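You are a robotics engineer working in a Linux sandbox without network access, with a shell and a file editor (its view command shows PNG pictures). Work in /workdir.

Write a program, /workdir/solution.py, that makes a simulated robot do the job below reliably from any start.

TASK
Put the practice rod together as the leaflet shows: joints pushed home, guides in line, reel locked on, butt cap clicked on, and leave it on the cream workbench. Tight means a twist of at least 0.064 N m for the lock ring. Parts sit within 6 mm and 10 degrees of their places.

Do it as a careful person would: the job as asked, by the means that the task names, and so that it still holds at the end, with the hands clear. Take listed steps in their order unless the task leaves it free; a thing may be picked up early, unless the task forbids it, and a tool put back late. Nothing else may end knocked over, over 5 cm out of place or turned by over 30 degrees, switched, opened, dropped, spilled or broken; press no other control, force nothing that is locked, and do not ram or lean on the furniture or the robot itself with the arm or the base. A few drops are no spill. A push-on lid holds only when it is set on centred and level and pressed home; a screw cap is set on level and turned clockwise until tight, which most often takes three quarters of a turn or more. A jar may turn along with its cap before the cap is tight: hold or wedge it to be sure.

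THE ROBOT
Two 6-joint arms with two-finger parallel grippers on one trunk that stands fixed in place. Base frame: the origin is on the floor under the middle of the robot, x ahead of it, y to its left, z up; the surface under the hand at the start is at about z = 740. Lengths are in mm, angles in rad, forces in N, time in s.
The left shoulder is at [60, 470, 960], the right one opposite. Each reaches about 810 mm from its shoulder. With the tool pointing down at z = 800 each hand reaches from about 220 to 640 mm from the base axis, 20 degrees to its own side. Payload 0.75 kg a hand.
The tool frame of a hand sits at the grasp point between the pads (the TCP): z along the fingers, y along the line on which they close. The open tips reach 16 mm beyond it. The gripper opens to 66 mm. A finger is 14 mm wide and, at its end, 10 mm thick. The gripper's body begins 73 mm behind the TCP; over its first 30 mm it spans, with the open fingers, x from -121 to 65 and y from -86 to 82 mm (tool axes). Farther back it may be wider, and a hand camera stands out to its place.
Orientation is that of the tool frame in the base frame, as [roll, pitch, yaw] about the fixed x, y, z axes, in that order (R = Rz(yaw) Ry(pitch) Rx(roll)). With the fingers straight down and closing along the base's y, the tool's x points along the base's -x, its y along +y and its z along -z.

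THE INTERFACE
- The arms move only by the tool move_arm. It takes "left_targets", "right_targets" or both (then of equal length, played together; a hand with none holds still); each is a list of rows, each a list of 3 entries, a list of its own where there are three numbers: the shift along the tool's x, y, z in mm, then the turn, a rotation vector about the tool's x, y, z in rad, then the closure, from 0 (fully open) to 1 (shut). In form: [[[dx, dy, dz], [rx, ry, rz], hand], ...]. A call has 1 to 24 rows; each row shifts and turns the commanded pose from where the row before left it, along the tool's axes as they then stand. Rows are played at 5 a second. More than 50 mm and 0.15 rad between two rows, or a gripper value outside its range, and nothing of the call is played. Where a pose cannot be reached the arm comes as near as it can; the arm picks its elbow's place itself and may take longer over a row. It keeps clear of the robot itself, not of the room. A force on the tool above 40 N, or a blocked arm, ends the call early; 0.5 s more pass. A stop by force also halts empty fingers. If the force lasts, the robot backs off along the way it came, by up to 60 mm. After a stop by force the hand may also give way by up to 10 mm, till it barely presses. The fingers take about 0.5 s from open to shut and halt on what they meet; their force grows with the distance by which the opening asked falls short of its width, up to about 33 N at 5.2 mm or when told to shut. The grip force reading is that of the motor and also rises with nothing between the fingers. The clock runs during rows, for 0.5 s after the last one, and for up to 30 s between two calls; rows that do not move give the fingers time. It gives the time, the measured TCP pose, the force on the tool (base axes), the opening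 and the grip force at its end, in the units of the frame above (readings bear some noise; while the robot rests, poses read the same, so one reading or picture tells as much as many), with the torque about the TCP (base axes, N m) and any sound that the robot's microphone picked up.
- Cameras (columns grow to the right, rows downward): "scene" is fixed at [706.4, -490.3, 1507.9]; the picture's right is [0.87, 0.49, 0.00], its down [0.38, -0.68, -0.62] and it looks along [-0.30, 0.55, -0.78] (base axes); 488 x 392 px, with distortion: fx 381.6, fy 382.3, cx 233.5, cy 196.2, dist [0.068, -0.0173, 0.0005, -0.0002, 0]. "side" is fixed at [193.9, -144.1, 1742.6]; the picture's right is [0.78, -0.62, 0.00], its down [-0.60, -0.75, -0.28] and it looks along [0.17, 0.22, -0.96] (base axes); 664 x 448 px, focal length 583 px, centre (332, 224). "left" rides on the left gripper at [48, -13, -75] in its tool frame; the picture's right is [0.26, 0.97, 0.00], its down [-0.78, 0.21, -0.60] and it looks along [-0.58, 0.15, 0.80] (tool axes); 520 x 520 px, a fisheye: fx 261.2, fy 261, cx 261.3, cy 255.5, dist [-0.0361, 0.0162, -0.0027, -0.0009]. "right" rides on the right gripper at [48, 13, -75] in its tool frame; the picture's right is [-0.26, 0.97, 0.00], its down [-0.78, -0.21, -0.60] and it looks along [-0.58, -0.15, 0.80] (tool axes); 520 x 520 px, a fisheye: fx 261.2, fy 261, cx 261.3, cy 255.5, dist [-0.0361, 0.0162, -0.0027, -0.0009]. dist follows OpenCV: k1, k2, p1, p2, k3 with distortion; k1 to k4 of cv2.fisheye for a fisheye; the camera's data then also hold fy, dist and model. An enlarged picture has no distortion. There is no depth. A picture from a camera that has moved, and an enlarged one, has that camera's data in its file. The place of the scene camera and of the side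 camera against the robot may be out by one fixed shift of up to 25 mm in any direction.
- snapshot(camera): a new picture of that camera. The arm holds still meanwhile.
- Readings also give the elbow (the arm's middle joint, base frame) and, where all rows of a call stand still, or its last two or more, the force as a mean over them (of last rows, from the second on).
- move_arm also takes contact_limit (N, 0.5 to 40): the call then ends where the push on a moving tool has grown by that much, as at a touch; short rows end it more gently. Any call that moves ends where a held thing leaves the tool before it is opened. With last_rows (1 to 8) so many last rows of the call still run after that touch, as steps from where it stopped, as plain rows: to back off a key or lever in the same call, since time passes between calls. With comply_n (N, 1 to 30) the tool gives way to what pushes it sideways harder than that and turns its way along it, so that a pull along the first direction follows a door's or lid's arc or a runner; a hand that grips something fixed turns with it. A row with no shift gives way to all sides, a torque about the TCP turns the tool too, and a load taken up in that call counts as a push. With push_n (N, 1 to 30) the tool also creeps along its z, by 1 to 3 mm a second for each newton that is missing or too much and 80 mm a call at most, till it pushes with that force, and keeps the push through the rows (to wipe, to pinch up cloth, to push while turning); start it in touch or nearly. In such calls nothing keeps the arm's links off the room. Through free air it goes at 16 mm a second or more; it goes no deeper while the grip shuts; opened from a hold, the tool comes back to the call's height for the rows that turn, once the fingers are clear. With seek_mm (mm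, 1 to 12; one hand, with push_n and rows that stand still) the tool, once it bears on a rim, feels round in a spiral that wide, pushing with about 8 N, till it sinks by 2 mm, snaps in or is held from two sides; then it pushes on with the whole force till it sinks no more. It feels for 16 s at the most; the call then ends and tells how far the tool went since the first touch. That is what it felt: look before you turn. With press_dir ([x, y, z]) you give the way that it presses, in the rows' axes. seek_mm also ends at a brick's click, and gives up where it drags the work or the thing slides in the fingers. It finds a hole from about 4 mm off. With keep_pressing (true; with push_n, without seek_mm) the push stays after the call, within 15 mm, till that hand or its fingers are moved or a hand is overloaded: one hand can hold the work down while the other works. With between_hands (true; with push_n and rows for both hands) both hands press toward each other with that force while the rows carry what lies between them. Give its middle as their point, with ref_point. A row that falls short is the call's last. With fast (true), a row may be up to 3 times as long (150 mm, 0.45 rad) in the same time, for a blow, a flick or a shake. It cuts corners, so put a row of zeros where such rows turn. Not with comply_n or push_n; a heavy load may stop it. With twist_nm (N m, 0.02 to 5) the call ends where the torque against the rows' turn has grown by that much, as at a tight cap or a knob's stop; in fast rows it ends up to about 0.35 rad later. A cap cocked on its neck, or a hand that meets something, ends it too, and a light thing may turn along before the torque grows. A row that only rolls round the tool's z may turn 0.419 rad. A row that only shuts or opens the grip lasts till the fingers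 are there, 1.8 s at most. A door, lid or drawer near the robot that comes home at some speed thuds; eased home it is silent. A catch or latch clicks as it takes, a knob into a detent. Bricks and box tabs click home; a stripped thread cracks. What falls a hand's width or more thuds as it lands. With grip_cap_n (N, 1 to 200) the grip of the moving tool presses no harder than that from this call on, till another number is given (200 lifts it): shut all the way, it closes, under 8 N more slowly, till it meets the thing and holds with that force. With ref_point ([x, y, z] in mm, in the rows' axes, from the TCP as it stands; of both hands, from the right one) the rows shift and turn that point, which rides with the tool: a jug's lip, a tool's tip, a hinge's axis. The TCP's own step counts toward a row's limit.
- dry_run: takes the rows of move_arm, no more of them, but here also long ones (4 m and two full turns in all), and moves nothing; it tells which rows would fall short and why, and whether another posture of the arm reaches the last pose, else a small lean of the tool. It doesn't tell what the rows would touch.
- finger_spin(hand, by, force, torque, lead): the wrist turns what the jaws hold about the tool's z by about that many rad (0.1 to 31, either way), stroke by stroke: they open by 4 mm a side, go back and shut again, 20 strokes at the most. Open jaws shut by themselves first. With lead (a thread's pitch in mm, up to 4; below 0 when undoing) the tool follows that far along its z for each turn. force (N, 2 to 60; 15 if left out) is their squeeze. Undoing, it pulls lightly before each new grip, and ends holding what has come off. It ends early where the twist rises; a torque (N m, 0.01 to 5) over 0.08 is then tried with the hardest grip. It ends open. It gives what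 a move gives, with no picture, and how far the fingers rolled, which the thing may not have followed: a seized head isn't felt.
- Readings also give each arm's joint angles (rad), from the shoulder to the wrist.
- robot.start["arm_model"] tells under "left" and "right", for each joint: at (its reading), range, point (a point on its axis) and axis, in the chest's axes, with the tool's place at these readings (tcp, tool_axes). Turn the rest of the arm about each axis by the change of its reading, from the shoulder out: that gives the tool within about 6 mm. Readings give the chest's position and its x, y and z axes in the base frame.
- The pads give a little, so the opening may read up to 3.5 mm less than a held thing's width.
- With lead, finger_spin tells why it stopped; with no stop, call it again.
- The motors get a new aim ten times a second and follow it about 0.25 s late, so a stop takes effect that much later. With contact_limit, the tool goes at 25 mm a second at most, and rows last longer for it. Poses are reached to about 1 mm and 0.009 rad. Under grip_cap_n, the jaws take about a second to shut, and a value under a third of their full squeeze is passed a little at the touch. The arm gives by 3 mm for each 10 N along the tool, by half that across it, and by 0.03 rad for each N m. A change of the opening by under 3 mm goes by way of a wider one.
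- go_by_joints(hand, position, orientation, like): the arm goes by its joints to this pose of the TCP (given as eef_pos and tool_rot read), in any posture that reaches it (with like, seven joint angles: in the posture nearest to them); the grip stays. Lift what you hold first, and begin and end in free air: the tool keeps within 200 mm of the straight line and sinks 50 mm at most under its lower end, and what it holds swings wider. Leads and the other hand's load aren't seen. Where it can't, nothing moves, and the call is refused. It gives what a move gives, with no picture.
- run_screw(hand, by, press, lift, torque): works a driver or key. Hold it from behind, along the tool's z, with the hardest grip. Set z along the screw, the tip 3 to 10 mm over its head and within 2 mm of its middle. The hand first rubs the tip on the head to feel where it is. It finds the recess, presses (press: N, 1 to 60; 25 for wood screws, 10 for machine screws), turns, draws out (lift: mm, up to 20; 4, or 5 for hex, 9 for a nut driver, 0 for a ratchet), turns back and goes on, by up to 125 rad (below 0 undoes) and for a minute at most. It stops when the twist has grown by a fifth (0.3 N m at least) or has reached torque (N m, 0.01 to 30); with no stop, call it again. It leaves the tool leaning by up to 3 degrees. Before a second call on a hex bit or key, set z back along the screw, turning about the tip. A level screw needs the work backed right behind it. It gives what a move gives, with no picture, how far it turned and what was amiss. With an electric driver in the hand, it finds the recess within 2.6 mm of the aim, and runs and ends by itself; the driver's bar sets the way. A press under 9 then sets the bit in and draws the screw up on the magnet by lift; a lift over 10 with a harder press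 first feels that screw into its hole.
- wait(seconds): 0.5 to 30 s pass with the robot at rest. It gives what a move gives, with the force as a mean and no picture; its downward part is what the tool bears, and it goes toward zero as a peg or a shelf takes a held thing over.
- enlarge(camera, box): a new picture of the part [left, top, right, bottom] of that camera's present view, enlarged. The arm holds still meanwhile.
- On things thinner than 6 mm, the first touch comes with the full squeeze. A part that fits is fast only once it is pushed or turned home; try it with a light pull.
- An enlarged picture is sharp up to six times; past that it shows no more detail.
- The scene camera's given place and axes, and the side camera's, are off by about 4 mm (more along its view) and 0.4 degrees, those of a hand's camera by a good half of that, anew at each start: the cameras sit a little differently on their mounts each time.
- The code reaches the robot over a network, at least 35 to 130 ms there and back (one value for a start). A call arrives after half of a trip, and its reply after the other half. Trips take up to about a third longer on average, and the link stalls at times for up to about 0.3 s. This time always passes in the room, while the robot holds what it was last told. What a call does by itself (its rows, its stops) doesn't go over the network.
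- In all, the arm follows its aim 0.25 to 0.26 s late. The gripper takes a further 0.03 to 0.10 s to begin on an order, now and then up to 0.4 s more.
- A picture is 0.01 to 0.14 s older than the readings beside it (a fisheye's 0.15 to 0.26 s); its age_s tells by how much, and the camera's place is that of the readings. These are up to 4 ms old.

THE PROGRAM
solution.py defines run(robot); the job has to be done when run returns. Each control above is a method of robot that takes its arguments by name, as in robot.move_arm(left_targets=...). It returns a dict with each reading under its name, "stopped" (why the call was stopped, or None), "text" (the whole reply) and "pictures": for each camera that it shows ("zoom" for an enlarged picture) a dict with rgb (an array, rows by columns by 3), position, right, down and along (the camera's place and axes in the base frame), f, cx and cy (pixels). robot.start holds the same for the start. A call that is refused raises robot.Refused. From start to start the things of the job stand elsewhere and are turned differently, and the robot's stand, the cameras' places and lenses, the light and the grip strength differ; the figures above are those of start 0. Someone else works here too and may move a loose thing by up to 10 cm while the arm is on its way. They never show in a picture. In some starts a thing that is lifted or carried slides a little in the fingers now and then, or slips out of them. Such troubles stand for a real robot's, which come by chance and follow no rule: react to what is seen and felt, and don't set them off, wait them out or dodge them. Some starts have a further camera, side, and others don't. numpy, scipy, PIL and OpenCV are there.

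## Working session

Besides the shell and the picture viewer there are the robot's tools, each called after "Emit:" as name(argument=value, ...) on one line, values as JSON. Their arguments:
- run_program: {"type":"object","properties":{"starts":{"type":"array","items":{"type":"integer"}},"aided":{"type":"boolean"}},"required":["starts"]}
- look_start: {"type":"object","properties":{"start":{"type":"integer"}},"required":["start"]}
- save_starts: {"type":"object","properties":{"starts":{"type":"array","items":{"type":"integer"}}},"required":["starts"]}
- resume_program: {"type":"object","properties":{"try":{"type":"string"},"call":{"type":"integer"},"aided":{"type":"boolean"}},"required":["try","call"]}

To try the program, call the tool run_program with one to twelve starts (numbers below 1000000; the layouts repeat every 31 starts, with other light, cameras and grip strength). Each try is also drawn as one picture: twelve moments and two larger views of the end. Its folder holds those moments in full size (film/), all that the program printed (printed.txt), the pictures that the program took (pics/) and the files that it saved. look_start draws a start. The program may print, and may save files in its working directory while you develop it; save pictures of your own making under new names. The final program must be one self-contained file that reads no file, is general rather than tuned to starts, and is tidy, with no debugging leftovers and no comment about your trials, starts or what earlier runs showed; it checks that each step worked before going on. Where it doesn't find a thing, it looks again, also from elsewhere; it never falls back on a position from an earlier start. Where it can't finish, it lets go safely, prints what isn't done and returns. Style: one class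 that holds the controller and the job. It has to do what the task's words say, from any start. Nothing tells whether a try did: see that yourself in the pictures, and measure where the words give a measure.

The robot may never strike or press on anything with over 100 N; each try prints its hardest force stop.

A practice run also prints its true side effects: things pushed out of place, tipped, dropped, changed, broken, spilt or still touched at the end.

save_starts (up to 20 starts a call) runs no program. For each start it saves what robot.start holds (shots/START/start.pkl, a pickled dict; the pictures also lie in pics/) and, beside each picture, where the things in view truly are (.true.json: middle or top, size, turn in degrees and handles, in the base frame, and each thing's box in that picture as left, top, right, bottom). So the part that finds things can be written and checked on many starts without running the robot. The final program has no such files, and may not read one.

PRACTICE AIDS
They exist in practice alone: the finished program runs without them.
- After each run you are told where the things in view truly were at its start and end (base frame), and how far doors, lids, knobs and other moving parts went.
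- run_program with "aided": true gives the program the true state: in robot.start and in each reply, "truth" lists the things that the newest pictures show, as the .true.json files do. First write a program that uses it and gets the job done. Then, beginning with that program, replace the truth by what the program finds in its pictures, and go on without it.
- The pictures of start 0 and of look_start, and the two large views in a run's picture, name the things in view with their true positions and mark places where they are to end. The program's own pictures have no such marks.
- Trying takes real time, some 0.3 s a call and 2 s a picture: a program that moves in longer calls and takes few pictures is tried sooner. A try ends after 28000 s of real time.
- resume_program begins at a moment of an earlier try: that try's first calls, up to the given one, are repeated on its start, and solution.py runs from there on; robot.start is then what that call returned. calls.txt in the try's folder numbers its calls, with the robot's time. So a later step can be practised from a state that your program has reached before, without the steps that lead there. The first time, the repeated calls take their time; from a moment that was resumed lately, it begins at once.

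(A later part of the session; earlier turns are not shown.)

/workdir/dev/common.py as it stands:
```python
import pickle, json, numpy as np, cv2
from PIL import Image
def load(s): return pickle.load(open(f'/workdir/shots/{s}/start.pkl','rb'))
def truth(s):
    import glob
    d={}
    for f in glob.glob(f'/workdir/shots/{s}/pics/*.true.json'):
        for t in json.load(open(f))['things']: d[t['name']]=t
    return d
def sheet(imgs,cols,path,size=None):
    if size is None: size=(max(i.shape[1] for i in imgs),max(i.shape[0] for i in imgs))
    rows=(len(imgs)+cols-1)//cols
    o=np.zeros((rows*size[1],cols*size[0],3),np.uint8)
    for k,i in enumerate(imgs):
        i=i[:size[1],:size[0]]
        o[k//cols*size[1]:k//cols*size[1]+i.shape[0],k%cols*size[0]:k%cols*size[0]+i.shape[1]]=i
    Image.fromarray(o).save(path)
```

View /workdir/v/s1.png

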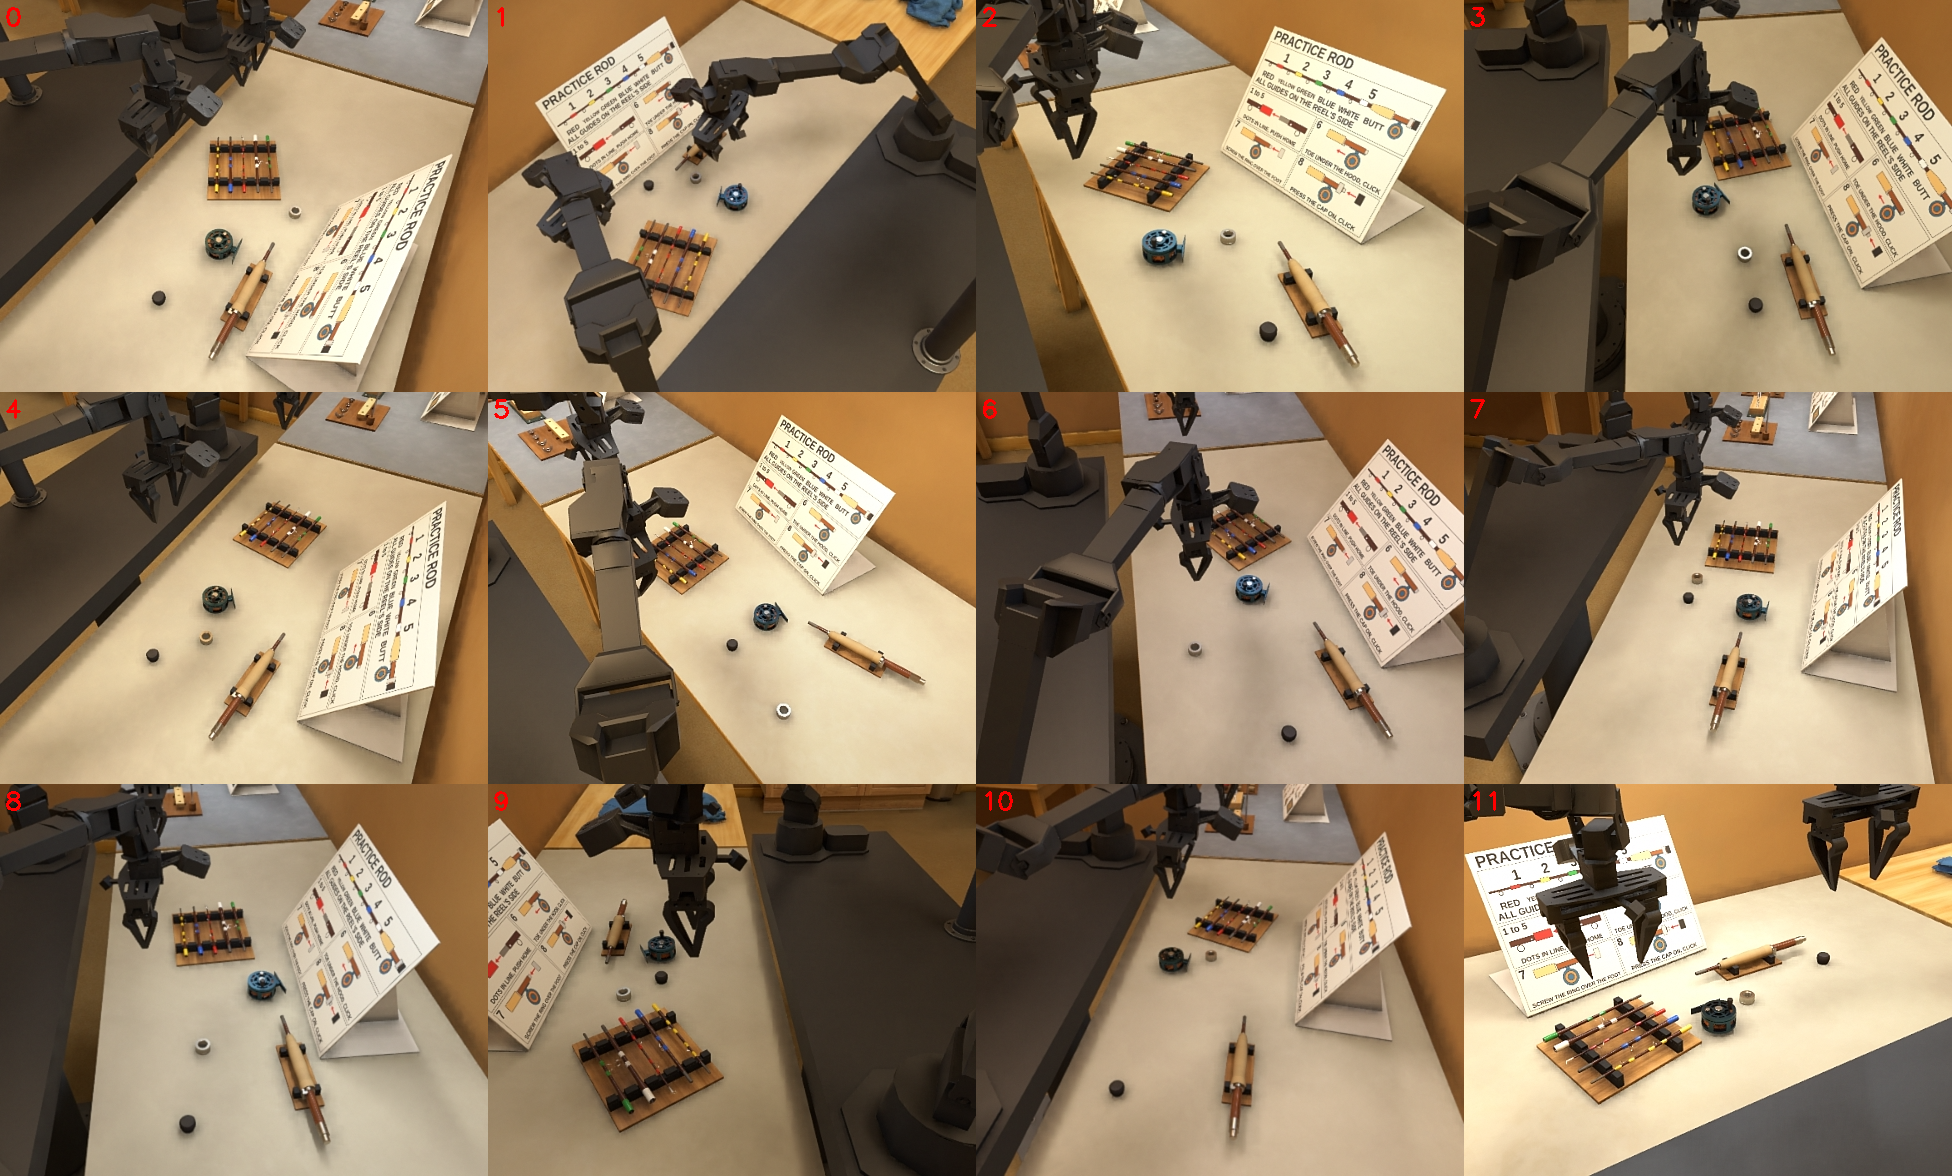

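```bash
cd /workdir/dev; python3 -c "
from common import *
names=['cream workbench','section rest','red-banded rod section','yellow-banded rod section','green-banded rod section','blue-banded rod section','white-banded rod section','grip rest','cork-gripped butt section','small fly reel','lock ring','butt cap','leaflet']
T=[truth(s) for s in range(31)]
allnames=set(n for t in T for n in t); print(allnames)
for n in names:
    print(n)
    for s in range(31):
        t=T[s].get(n)
        if t is None: print('  ',s,None); continue
        if n in ('section rest','grip rest','small fly reel','leaflet') or s<6:
            print('  ',s,t.get('centre',t.get('top')),t['size'],t['yaw'],t.get('tilt'),t.get('foot_top_z'))
"
```

```text
{'blue small fly reel drag knob', 'butt cap', 'blue small fly reel spool', 'grip rest', 'red-banded rod section', 'blue-banded rod section', 'yellow-banded rod section', 'leaflet', 'cork-gripped butt section', 'section rest', 'lock ring', 'white-banded rod section', 'green-banded rod section', 'cream workbench', 'small fly reel'}
cream workbench
   0 [525.0, -20.0, 740.0] [1420.0, 680.0] -90.0 None None
   1 [525.0, -70.0, 740.0] [1420.0, 680.0] -90.0 None None
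   2 [625.0, -20.0, 740.0] [1420.0, 680.0] -90.0 None None
   3 [575.0, 30.0, 740.0] [1420.0, 680.0] -90.0 None None
   4 [525.0, 30.0, 740.0] [1420.0, 680.0] -90.0 None None
   5 [675.0, -20.0, 740.0] [1420.0, 680.0] -90.0 None None
section rest
   0 [391.0, 137.0, 754.0] [210.0, 184.0, 28.0] -60.0 0 [740.0, 768.0]
   1 [367.0, 158.0, 754.0] [210.0, 184.0, 28.0] -69.0 0 [740.0, 768.0]
   2 [495.0, 223.0, 754.0] [210.0, 184.0, 28.0] -53.0 0 [740.0, 768.0]
   3 [512.0, 206.0, 754.0] [210.0, 184.0, 28.0] -81.0 0 [740.0, 768.0]
   4 [404.0, 307.0, 754.0] [210.0, 184.0, 28.0] -98.0 0 [740.0, 768.0]
   5 [542.0, 253.0, 754.0] [210.0, 184.0, 28.0] -82.0 0 [740.0, 768.0]
   6 [519.0, 299.0, 754.0] [210.0, 184.0, 28.0] -62.0 0 [740.0, 768.0]
   7 [506.0, 180.0, 754.0] [210.0, 184.0, 28.0] -89.0 0 [740.0, 768.0]
   8 [478.0, 181.0, 754.0] [210.0, 184.0, 28.0] -89.0 0 [740.0, 768.0]
   9 [438.0, 247.0, 754.0] [210.0, 184.0, 28.0] -59.0 0 [740.0, 768.0]
   10 [450.0, 265.0, 754.0] [210.0, 184.0, 28.0] -112.0 0 [740.0, 768.0]
   11 [478.0, 167.0, 754.0] [210.0, 184.0, 28.0] -77.0 0 [740.0, 768.0]
   12 [487.0, 229.0, 754.0] [210.0, 184.0, 28.0] -102.0 0 [740.0, 768.0]
   13 [532.0, 254.0, 754.0] [210.0, 184.0, 28.0] -73.0 0 [740.0, 768.0]
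   14 [469.0, 282.0, 754.0] [210.0, 184.0, 28.0] -100.0 0 [740.0, 768.0]
   15 [493.0, 252.0, 754.0] [210.0, 184.0, 28.0] -60.0 0 [740.0, 768.0]
   16 [522.0, 195.0, 754.0] [210.0, 184.0, 28.0] -95.0 0 [740.0, 768.0]
   17 [387.0, 355.0, 754.0] [210.0, 184.0, 28.0] -59.0 0 [740.0, 768.0]
   18 [468.0, 266.0, 754.0] [210.0, 184.0, 28.0] -85.0 0 [740.0, 768.0]
   19 [539.0, 285.0, 754.0] [210.0, 184.0, 28.0] -89.0 0 [740.0, 768.0]
   20 [583.0, 311.0, 754.0] [210.0, 184.0, 28.0] -121.0 0 [740.0, 768.0]
   21 [528.0, 204.0, 754.0] [210.0, 184.0, 28.0] -109.0 0 [740.0, 768.0]
   22 [455.0, 98.0, 754.0] [210.0, 184.0, 28.0] -90.0 0 [740.0, 768.0]
   23 [474.0, 205.0, 754.0] [210.0, 184.0, 28.0] -104.0 0 [740.0, 768.0]
   24 [419.0, 243.0, 754.0] [210.0, 184.0, 28.0] -88.0 0 [740.0, 768.0]
   25 [396.0, 143.0, 754.0] [210.0, 184.0, 28.0] -64.0 0 [740.0, 768.0]
   26 [551.0, 268.0, 754.0] [210.0, 184.0, 28.0] -108.0 0 [740.0, 768.0]
   27 [393.0, 241.0, 754.0] [210.0, 184.0, 28.0] -64.0 0 [740.0, 768.0]
   28 [458.0, 258.0, 754.0] [210.0, 184.0, 28.0] -78.0 0 [740.0, 768.0]
   29 [455.0, 335.0, 754.0] [210.0, 184.0, 28.0] -87.0 0 [740.0, 768.0]
   30 [472.0, 257.0, 754.0] [210.0, 184.0, 28.0] -91.0 0 [740.0, 768.0]
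red-banded rod section
   0 [388.0, 137.0, 764.0] [8.0, 12.0, 204.0] -57.0 89 [759.0, 769.0]
   1 [364.0, 159.0, 764.0] [8.0, 12.0, 204.0] -66.0 89 [759.0, 769.0]
   2 [492.0, 223.0, 764.0] [8.0, 12.0, 204.0] -50.0 89 [759.0, 769.0]
   3 [509.0, 208.0, 764.0] [8.0, 12.0, 204.0] -78.0 89 [759.0, 769.0]
   4 [401.0, 310.0, 764.0] [8.0, 12.0, 204.0] -95.0 89 [759.0, 769.0]
   5 [539.0, 255.0, 764.0] [8.0, 12.0, 204.0] -79.0 89 [759.0, 769.0]
yellow-banded rod section
   0 [335.0, 105.0, 764.0] [8.0, 15.0, 200.0] 118.0 89 [759.0, 770.0]
   1 [307.0, 135.0, 764.0] [8.0, 15.0, 200.0] 109.0 89 [759.0, 770.0]
   2 [444.0, 185.0, 764.0] [8.0, 15.0, 200.0] 125.0 89 [759.0, 770.0]
   3 [449.0, 196.0, 764.0] [8.0, 15.0, 200.0] 97.0 89 [759.0, 770.0]
   4 [340.0, 316.0, 764.0] [8.0, 15.0, 200.0] 80.0 89 [759.0, 770.0]
   5 [479.0, 244.0, 764.0] [8.0, 15.0, 200.0] 97.0 89 [759.0, 770.0]
green-banded rod section
   0 [447.0, 168.0, 765.0] [10.0, 17.0, 200.0] -61.0 89 [759.0, 771.0]
   1 [427.0, 181.0, 765.0] [10.0, 17.0, 200.0] -69.0 89 [759.0, 771.0]
   2 [546.0, 261.0, 765.0] [10.0, 17.0, 200.0] -53.0 89 [759.0, 771.0]
   3 [575.0, 216.0, 765.0] [10.0, 17.0, 200.0] -81.0 89 [759.0, 771.0]
   4 [467.0, 298.0, 765.0] [10.0, 17.0, 200.0] -98.0 89 [759.0, 771.0]
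   5 [605.0, 262.0, 765.0] [10.0, 17.0, 200.0] -82.0 89 [759.0, 771.0]
blue-banded rod section
   0 [362.0, 120.0, 758.0] [13.0, 23.0, 200.0] 30.0 89 [746.0, 771.0]
   1 [336.0, 146.0, 758.0] [13.0, 23.0, 200.0] 21.0 89 [746.0, 771.0]
   2 [468.0, 203.0, 758.0] [13.0, 23.0, 200.0] 37.0 89 [746.0, 771.0]
   3 [479.0, 201.0, 758.0] [13.0, 23.0, 200.0] 9.0 89 [746.0, 771.0]
   4 [370.0, 312.0, 758.0] [13.0, 23.0, 200.0] -8.0 89 [746.0, 771.0]
   5 [509.0, 248.0, 758.0] [13.0, 23.0, 200.0] 8.0 89 [746.0, 771.0]
white-banded rod section
   0 [427.0, 157.0, 766.0] [15.0, 25.0, 200.0] 121.0 89 [757.0, 775.0]
   1 [406.0, 173.0, 766.0] [15.0, 25.0, 200.0] 112.0 89 [757.0, 775.0]
   2 [529.0, 248.0, 766.0] [15.0, 25.0, 200.0] 128.0 89 [757.0, 775.0]
   3 [554.0, 213.0, 766.0] [15.0, 25.0, 200.0] 100.0 89 [757.0, 775.0]
   4 [445.0, 301.0, 766.0] [15.0, 25.0, 200.0] 83.0 89 [757.0, 775.0]
   5 [583.0, 259.0, 766.0] [15.0, 25.0, 200.0] 100.0 89 [757.0, 775.0]
grip rest
   0 [569.0, -171.0, 752.0] [140.0, 52.0, 24.0] -88.0 0 [740.0, 764.0]
   1 [540.0, -190.0, 752.0] [140.0, 52.0, 24.0] -87.0 0 [740.0, 764.0]
   2 None
   3 [575.0, -187.0, 752.0] [140.0, 52.0, 24.0] -86.0 0 [740.0, 764.0]
   4 [552.0, -143.0, 752.0] [140.0, 52.0, 24.0] -94.0 0 [740.0, 764.0]
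   5 None
   6 [629.0, -167.0, 752.0] [140.0, 52.0, 24.0] -81.0 0 [740.0, 764.0]
   7 [543.0, -317.0, 752.0] [140.0, 52.0, 24.0] -93.0 0 [740.0, 764.0]
   8 [592.0, -258.0, 752.0] [140.0, 52.0, 24.0] -88.0 0 [740.0, 764.0]
   9 [542.0, -151.0, 752.0] [140.0, 52.0, 24.0] -91.0 0 [740.0, 764.0]
   10 [499.0, -248.0, 752.0] [140.0, 52.0, 24.0] -91.0 0 [740.0, 764.0]
   11 [585.0, -170.0, 752.0] [140.0, 52.0, 24.0] -90.0 0 [740.0, 764.0]
   12 None
   13 [641.0, -96.0, 752.0] [140.0, 52.0, 24.0] -93.0 0 [740.0, 764.0]
   14 [557.0, -100.0, 752.0] [140.0, 52.0, 24.0] -87.0 0 [740.0, 764.0]
   15 [600.0, -170.0, 752.0] [140.0, 52.0, 24.0] -86.0 0 [740.0, 764.0]
   16 [577.0, -199.0, 752.0] [140.0, 52.0, 24.0] -83.0 0 [740.0, 764.0]
   17 [549.0, -7.0, 752.0] [140.0, 52.0, 24.0] -86.0 0 [740.0, 764.0]
   18 [555.0, -168.0, 752.0] [140.0, 52.0, 24.0] -89.0 0 [740.0, 764.0]
   19 [594.0, -50.0, 752.0] [140.0, 52.0, 24.0] -98.0 0 [740.0, 764.0]
   20 [688.0, -148.0, 752.0] [140.0, 52.0, 24.0] -91.0 0 [740.0, 764.0]
   21 [611.0, -239.0, 752.0] [140.0, 52.0, 24.0] -91.0 0 [740.0, 764.0]
   22 [520.0, -244.0, 752.0] [140.0, 52.0, 24.0] -86.0 0 [740.0, 764.0]
   23 [579.0, -137.0, 752.0] [140.0, 52.0, 24.0] -84.0 0 [740.0, 764.0]
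   24 [509.0, -188.0, 752.0] [140.0, 52.0, 24.0] -114.0 0 [740.0, 764.0]
   25 [511.0, -272.0, 752.0] [140.0, 52.0, 24.0] -100.0 0 [740.0, 764.0]
   26 None
   27 [633.0, -166.0, 752.0] [140.0, 52.0, 24.0] -95.0 0 [740.0, 764.0]
   28 [552.0, -250.0, 752.0] [140.0, 52.0, 24.0] -104.0 0 [740.0, 764.0]
   29 [516.0, -21.0, 752.0] [140.0, 52.0, 24.0] -85.0 0 [740.0, 764.0]
   30 [566.0, -144.0, 752.0] [140.0, 52.0, 24.0] -85.0 0 [740.0, 764.0]
cork-gripped butt section
   0 [570.0, -181.0, 766.0] [25.0, 25.0, 277.0] -88.0 89 [750.0, 782.0]
   1 [541.0, -200.0, 766.0] [25.0, 25.0, 277.0] -87.0 89 [750.0, 782.0]
   2 [589.0, -249.0, 766.0] [25.0, 25.0, 277.0] -101.0 89 [750.0, 782.0]
   3 [576.0, -197.0, 766.0] [25.0, 25.0, 277.0] -85.0 89 [750.0, 782.0]
   4 [551.0, -153.0, 766.0] [25.0, 25.0, 277.0] -94.0 89 [750.0, 782.0]
   5 [687.0, -274.0, 766.0] [25.0, 25.0, 277.0] -74.0 89 [750.0, 782.0]
small fly reel
   0 [468.0, -103.0, 758.0] [24.0, 74.0, 63.0] 153.0 90 [746.0, 770.0]
   1 [359.0, -87.0, 758.0] [24.0, 74.0, 63.0] 171.0 90 [746.0, 770.0]
   2 [425.0, -28.0, 758.0] [24.0, 74.0, 63.0] 115.0 90 [746.0, 770.0]
   3 [407.0, 23.0, 758.0] [24.0, 74.0, 63.0] 171.0 90 [746.0, 770.0]
   4 [382.0, -2.0, 758.0] [24.0, 74.0, 63.0] -177.0 90 [746.0, 770.0]
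   5 [588.0, -67.0, 758.0] [24.0, 74.0, 63.0] 130.0 90 [746.0, 770.0]
   6 [499.0, 80.0, 758.0] [24.0, 74.0, 63.0] 118.0 90 [746.0, 770.0]
   7 [563.0, -94.0, 758.0] [24.0, 74.0, 63.0] 141.0 90 [746.0, 770.0]
   8 [571.0, -34.0, 758.0] [24.0, 74.0, 63.0] 155.0 90 [746.0, 770.0]
   9 [435.0, -76.0, 758.0] [24.0, 74.0, 63.0] 163.0 90 [746.0, 770.0]
   10 [317.0, 57.0, 758.0] [24.0, 74.0, 63.0] 143.0 90 [746.0, 770.0]
   11 [446.0, -6.0, 758.0] [24.0, 74.0, 63.0] 146.0 90 [746.0, 770.0]
   12 [460.0, 52.0, 758.0] [24.0, 74.0, 63.0] 140.0 90 [746.0, 770.0]
   13 [488.0, 7.0, 758.0] [24.0, 74.0, 63.0] 145.0 90 [746.0, 770.0]
   14 [463.0, 84.0, 758.0] [24.0, 74.0, 63.0] 145.0 90 [746.0, 770.0]
   15 [501.0, 58.0, 758.0] [24.0, 74.0, 63.0] 138.0 90 [746.0, 770.0]
   16 [432.0, -28.0, 758.0] [24.0, 74.0, 63.0] 147.0 90 [746.0, 770.0]
   17 [364.0, 158.0, 758.0] [24.0, 74.0, 63.0] 137.0 90 [746.0, 770.0]
   18 [347.0, 64.0, 758.0] [24.0, 74.0, 63.0] 131.0 90 [746.0, 770.0]
   19 [489.0, 33.0, 758.0] [24.0, 74.0, 63.0] 128.0 90 [746.0, 770.0]
   20 [520.0, 67.0, 758.0] [24.0, 74.0, 63.0] 168.0 90 [746.0, 770.0]
   21 [505.0, -5.0, 758.0] [24.0, 74.0, 63.0] 163.0 90 [746.0, 770.0]
   22 [364.0, -119.0, 758.0] [24.0, 74.0, 63.0] 162.0 90 [746.0, 770.0]
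   23 [431.0, -11.0, 758.0] [24.0, 74.0, 63.0] 162.0 90 [746.0, 770.0]
   24 [464.0, 48.0, 758.0] [24.0, 74.0, 63.0] 113.0 90 [746.0, 770.0]
   25 [500.0, -62.0, 758.0] [24.0, 74.0, 63.0] 154.0 90 [746.0, 770.0]
   26 [576.0, 42.0, 758.0] [24.0, 74.0, 63.0] 113.0 90 [746.0, 770.0]
   27 [473.0, -48.0, 758.0] [24.0, 74.0, 63.0] 160.0 90 [746.0, 770.0]
   28 [561.0, -30.0, 758.0] [24.0, 74.0, 63.0] 175.0 90 [746.0, 770.0]
   29 [409.0, 80.0, 758.0] [24.0, 74.0, 63.0] 148.0 90 [746.0, 770.0]
   30 [391.0, 93.0, 758.0] [24.0, 74.0, 63.0] 133.0 90 [746.0, 770.0]
lock ring
   0 [570.0, 69.0, 748.0] [28.0, 28.0, 16.0] 116.0 0 [740.0, 756.0]
   1 [482.0, -82.0, 748.0] [28.0, 28.0, 16.0] 64.0 0 [740.0, 756.0]
   2 [549.0, -43.0, 748.0] [28.0, 28.0, 16.0] 89.0 0 [740.0, 756.0]
   3 [469.0, -116.0, 748.0] [28.0, 28.0, 16.0] -176.0 0 [740.0, 756.0]
   4 [411.0, -102.0, 748.0] [28.0, 28.0, 16.0] -175.0 0 [740.0, 756.0]
   5 [452.0, -265.0, 748.0] [28.0, 28.0, 16.0] -102.0 0 [740.0, 756.0]
butt cap
   0 [418.0, -268.0, 750.0] [26.0, 26.0, 20.0] 110.0 0 [740.0, 760.0]
   1 [562.0, 14.0, 750.0] [26.0, 26.0, 20.0] 9.0 0 [740.0, 760.0]
   2 [495.0, -268.0, 750.0] [26.0, 26.0, 20.0] 126.0 0 [740.0, 760.0]
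   3 [473.0, -227.0, 750.0] [26.0, 26.0, 20.0] -73.0 0 [740.0, 760.0]
   4 [335.0, -197.0, 750.0] [26.0, 26.0, 20.0] 73.0 0 [740.0, 760.0]
   5 [469.0, -72.0, 750.0] [26.0, 26.0, 20.0] 49.0 0 [740.0, 760.0]
leaflet
   0 [733.0, -76.0, 873.0] [420.0, 193.0, 265.0] -94.0 0 [740.0, 1005.0]
   1 [705.0, -82.0, 873.0] [420.0, 193.0, 265.0] -92.0 0 [740.0, 1005.0]
   2 None
   3 [755.0, 12.0, 873.0] [420.0, 193.0, 265.0] -83.0 0 [740.0, 1005.0]
   4 None
   5 None
   6 None
   7 [797.0, -59.0, 873.0] [420.0, 193.0, 265.0] -94.0 0 [740.0, 1005.0]
   8 [744.0, -24.0, 873.0] [420.0, 193.0, 265.0] -93.0 0 [740.0, 1005.0]
   9 [721.0, -3.0, 873.0] [420.0, 193.0, 265.0] -94.0 0 [740.0, 1005.0]
   10 [720.0, 88.0, 873.0] [420.0, 193.0, 265.0] -95.0 0 [740.0, 1005.0]
   11 [758.0, 88.0, 873.0] [420.0, 193.0, 265.0] -81.0 0 [740.0, 1005.0]
   12 None
   13 None
   14 [725.0, 39.0, 873.0] [420.0, 193.0, 265.0] -87.0 0 [740.0, 1005.0]
   15 [760.0, 42.0, 873.0] [420.0, 193.0, 265.0] -90.0 0 [740.0, 1005.0]
   16 None
   17 None
   18 None
   19 None
   20 None
   21 None
   22 [703.0, -107.0, 873.0] [420.0, 193.0, 265.0] -84.0 0 [740.0, 1005.0]
   23 [759.0, 91.0, 873.0] [420.0, 193.0, 265.0] -80.0 0 [740.0, 1005.0]
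   24 None
   25 [693.0, -26.0, 873.0] [420.0, 193.0, 265.0] -93.0 0 [740.0, 1005.0]
   26 None
   27 None
   28 None
   29 [721.0, 142.0, 873.0] [420.0, 193.0, 265.0] -80.0 0 [740.0, 1005.0]
   30 [749.0, 67.0, 873.0] [420.0, 193.0, 265.0] -93.0 0 [740.0, 1005.0]
```

```bash
cd /workdir; cat > solution.py <<'E'
import numpy as np
def run(robot):
    print([k for k in robot.start.keys()])
    print(robot.start.get('arm_model'))
    print([a for a in dir(robot) if not a.startswith('_')])
    for cam,box in [('scene',[245,154,456,392]),('side',[430,0,664,280]),('side',[240,125,400,270]),('side',[250,130,330,210]),('side',[300,130,400,220]),('side',[250,190,370,270]),('scene',[200,235,285,365]),('scene',[200,220,250,270]),('scene',[280,195,312,227]),('scene',[143,282,175,314]),('scene',[205,330,245,370]),('right',[190,280,460,470])]:
        r=robot.enlarge(camera=cam,box=box)
        p=r['pictures']['zoom']
        print(cam,box,r['clock'] if 'clock' in r else None,{a:(b.shape if a=='rgb' else b) for a,b in p.items()})
    print(r['text'])
    print(r.keys())
E
```

```text
(no output)
```

Emit:
run_program(starts=[0], aided=true)

```text
start 0: the program ran to its end; ended at 1 s after 12 calls; force stops 0; side effects: none; picture: runs/003_start0/film.png
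truly, at the start (base frame, mm): cream workbench top [525.0, -20.0, 740.0], turned -90.0 degrees; red-banded rod section middle [388.0, 137.0, 764.0], turned -57.0 degrees; yellow-banded rod section middle [335.0, 105.0, 764.0], turned 118.0 degrees; green-banded rod section middle [447.0, 168.0, 765.0], turned -61.0 degrees; blue-banded rod section middle [362.0, 120.0, 758.0], turned 30.0 degrees; white-banded rod section middle [427.0, 157.0, 766.0], turned 121.0 degrees; cork-gripped butt section middle [570.0, -181.0, 766.0], turned -88.0 degrees; small fly reel middle [468.0, -103.0, 758.0], turned 153.0 degrees; lock ring middle [570.0, 69.0, 748.0], turned 116.0 degrees; butt cap middle [418.0, -268.0, 750.0], turned 110.0 degrees; section rest middle [391.0, 137.0, 754.0], turned -60.0 degrees; blue small fly reel spool middle [461.0, -106.0, 775.0], turned to 0.0 degrees (shut 0.0, open 360.0); blue small fly reel drag knob middle [461.0, -104.0, 743.0], turned to 0.0 degrees (shut 0.0, open 300.0); grip rest middle [569.0, -171.0, 752.0], turned -88.0 degrees; leaflet middle [733.0, -76.0, 873.0], turned -94.0 degrees
truly, at the end (base frame, mm): cream workbench top [525.0, -20.0, 740.0], turned -90.0 degrees; red-banded rod section middle [388.0, 137.0, 764.0], turned -57.0 degrees; yellow-banded rod section middle [335.0, 105.0, 764.0], turned 118.0 degrees; green-banded rod section middle [447.0, 168.0, 765.0], turned -61.0 degrees; blue-banded rod section middle [362.0, 120.0, 758.0], turned 30.0 degrees; white-banded rod section middle [427.0, 157.0, 766.0], turned 121.0 degrees; cork-gripped butt section middle [570.0, -181.0, 766.0], turned -88.0 degrees; small fly reel middle [468.0, -103.0, 758.0], turned 153.0 degrees; lock ring middle [570.0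, 69.0, 748.0], turned 116.0 degrees; butt cap middle [418.0, -268.0, 750.0], turned 110.0 degrees; section rest middle [391.0, 137.0, 754.0], turned -60.0 degrees; blue small fly reel spool middle [461.0, -106.0, 775.0], turned to 0.0 degrees (shut 0.0, open 360.0); blue small fly reel drag knob middle [461.0, -104.0, 743.0], turned to 0.0 degrees (shut 0.0, open 300.0); grip rest middle [569.0, -171.0, 752.0], turned -88.0 degrees; leaflet middle [733.0, -76.0, 873.0], turned -94.0 degrees
truly, parts that move: blue small fly reel spool turns from 0 (shut) to 360 (open) degrees: 0 at the start, 0 to 0 on the way, 0 at the end; blue small fly reel drag knob turns from 0 (shut) to 300 (open) degrees: 0 at the start, 0 to 0 on the way, 0 at the end
.2, 'cy': 526.4, 'age_s': 0.077, 'rgb': (448, 664, 3)}
side [300, 130, 400, 220] None {'position': array([ 193.9, -144.1, 1742.6]), 'right': array([ 0.7809, -0.6247,  0.    ]), 'down': array([-0.6004, -0.7505, -0.2764]), 'along': array([ 0.1726,  0.2158, -0.9611]), 'f': 2903.6, 'cx': 242.4, 'cy': 467.9, 'age_s': 0.074, 'rgb': (448, 664, 3)}
side [250, 190, 370, 270] None {'position': array([ 193.9, -144.1, 1742.6]), 'right': array([ 0.7809, -0.6247,  0.    ]), 'down': array([-0.6004, -0.7505, -0.2764]), 'along': array([ 0.1726,  0.2158, -0.9611]), 'f': 3227.7, 'cx': 453.7, 'cy': 190.8, 'age_s': 0.107, 'rgb': (448, 664, 3)}
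scene [200, 235, 285, 365] None {'position': array([ 706.4, -490.3, 1507.9]), 'right': array([0.8734, 0.487 , 0.    ]), 'down': array([ 0.3805, -0.6824, -0.6241]), 'along': array([-0.304 ,  0.5451, -0.7813]), 'f': 1170.6, 'cx': 216.4, 'cy': -118.6, 'age_s': 0.06, 'rgb': (392, 488, 3)}
scene [200, 220, 250, 270] None {'position': array([ 706.4, -490.3, 1507.9]), 'right': array([0.8734, 0.487 , 0.    ]), 'down': array([ 0.3805, -0.6824, -0.6241]), 'along': array([-0.304 ,  0.5451, -0.7813]), 'f': 3002.5, 'cx': 310.7, 'cy': -186.6, 'age_s': 0.103, 'rgb': (392, 488, 3)}
scene [280, 195, 312, 227] None {'position': array([ 706.4, -490.3, 1507.9]), 'right': array([0.8734, 0.487 , 0.    ]), 'down': array([ 0.3805, -0.6824, -0.6241]), 'along': array([-0.304 ,  0.5451, -0.7813]), 'f': 4685.1, 'cx': -521.8, 'cy': 15.0, 'age_s': 0.069, 'rgb': (392, 488, 3)}
scene [143, 282, 175, 314] None {'position': array([ 706.4, -490.3, 1507.9]), 'right': array([0.8734, 0.487 , 0.    ]), 'down': array([ 0.3805, -0.6824, -0.6241]), 'along': array([-0.304 ,  0.5451, -0.7813]), 'f': 4721.6, 'cx': 1158.7, 'cy': -1051.4, 'age_s': 0.056, 'rgb': (392, 488, 3)}
scene [205, 330, 245, 370] None {'position': array([ 706.4, -490.3, 1507.9]), 'right': array([0.8734, 0.487 , 0.    ]), 'down': array([ 0.3805, -0.6824, -0.6241]), 'along': array([-0.304 ,  0.5451, -0.7813]), 'f': 3853.1, 'cx': 328.8, 'cy': -1336.6, 'age_s': 0.089, 'rgb': (392, 488, 3)}
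right [190, 280, 460, 470] None {'position': array([ 295.6,  -77.5, 1085.5]), 'right': array([ 0.2562,  0.9666, -0.0109]), 'down': array([ 0.7792, -0.1999,  0.5941]), 'along': array([ 0.5721, -0.1607, -0.8043]), 'f': 205.6, 'cx': 78.8, 'cy': 78.8, 'age_s': 0.248, 'rgb': (520, 520, 3)}
0.79 times; it has an f, cx and cy of its own
dict_keys(['stopped', 'text', '0.79 times; it has an f, cx and cy of its own', 'truth', 'pictures'])
```

```bash
cd /workdir; ls -R runs/003_start0 | head -70; head -c 1500 runs/003_start0/printed.txt; echo; cat runs/003_start0/calls.txt; cd dev; python3 -c "
from common import *
import glob
fs=sorted(glob.glob('../runs/003_start0/pics/*zoom*.png'))
ims=[np.array(Image.open(f).convert('RGB')) for f in fs]
sheet(ims[:6],3,'../v/s1.png');sheet(ims[6:],3,'../v/s2.png')
"
```

```text
runs/003_start0:
calls.txt
film
film.png
pics
printed.txt
solution.py

runs/003_start0/film:
00_0s.png
01_0s.png
02_0s.png
03_0s.png
04_0s.png
05_0s.png
06_1s.png
07_1s.png
08_1s.png
09_1s.png
10_1s.png
11_1s.png

runs/003_start0/pics:
000_left.json
000_left.png
000_right.json
000_right.png
000_scene.json
000_scene.png
000_side.json
000_side.png
001_zoom.json
001_zoom.png
002_zoom.json
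002_zoom.png
003_zoom.json
003_zoom.png
004_zoom.json
004_zoom.png
005_zoom.json
005_zoom.png
006_zoom.json
006_zoom.png
007_zoom.json
007_zoom.png
008_zoom.json
008_zoom.png
009_zoom.json
009_zoom.png
010_zoom.json
010_zoom.png
011_zoom.json
011_zoom.png
012_zoom.json
012_zoom.png
['stopped', 'text', 'clock', 'left_eef_pos', 'left_tool_rot', 'left_force', 'left_moment', 'left_width', 'left_grasp_force', 'left_joint angles', 'left_elbow', 'right_eef_pos', 'right_tool_rot', 'right_force', 'right_moment', 'right_width', 'right_grasp_force', 'right_joint angles', 'right_elbow', 'chest position', 'chest axes', 'truth', 'pictures', 'arm_model']
{'left': {'at': [0.70651, 0.14765, 0.0, 1.66312, -0.00035, 1.34216, 0.70407], 'range': [[-3.05433, 3.05433], [-1.81514, 1.22173], [0.0, 0.0], [0.03491, 3.10669], [-3.05433, 3.05433], [-1.8326, 2.19911], [-3.05433, 3.05433]], 'point': [[60.0, 470.0, -48.0], [60.0, 470.0, 0.0], [60.0, 470.0, 0.0], [138.4, 403.1, 288.0], [286.1, 277.0, 240.4], [360.0, 213.9, 216.7], [359.1, 214.7, 111.9]], 'axis': [[0.0, 0.0, -1.0], [0.6492, 0.7606, 0.0], [0.0, 0.0, 0.0], [0.6492, 0.7606, 0.0], [-0.7388, 0.6306, 0.2377], [0.6493, 0.7606, 0.0004], [0.0084, -0.0076, 0.9999]], 'slides': [False, False, False, False, False, False, False], 'tcp': [358.4, 215.5, 16.9], 'tool_axes': [[-1.0, 0.0017, 0.0076], [0.0018, 1.0, 0.0076], [-0.0076, 0.0076, -0.9999]]}, 'right': {'at': [0.93044, 0.41172, 0.0, 1.17304, -0.00017, 1.56905, 0.92799], 'range': [[-3.05433, 3.05433], [-1.81514, 1.22173], [0.0, 0.0], [0.03491, 3.10669], [-3.05433, 3.05433], [-1.8326, 2.19911], [-3.05433, 3.05433]], 'point': [[60.0, -470.0, -48.1], [60.0, -470.0, 0.0], [60.0, -470.0, 0.0], [164.3, -330.0, 251.1], [283.8, -169.6, 248.3], [343.6, -89.4, 246.9], [342.8, -90.5, 142.1]]
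1 0.1 s enlarge
2 0.2 s enlarge
3 0.3 s enlarge
4 0.4 s enlarge
5 0.5 s enlarge
6 0.6 s enlarge
7 0.7 s enlarge
8 0.8 s enlarge
9 0.9 s enlarge
10 1.1 s enlarge
11 1.2 s enlarge
12 1.4 s enlarge
```

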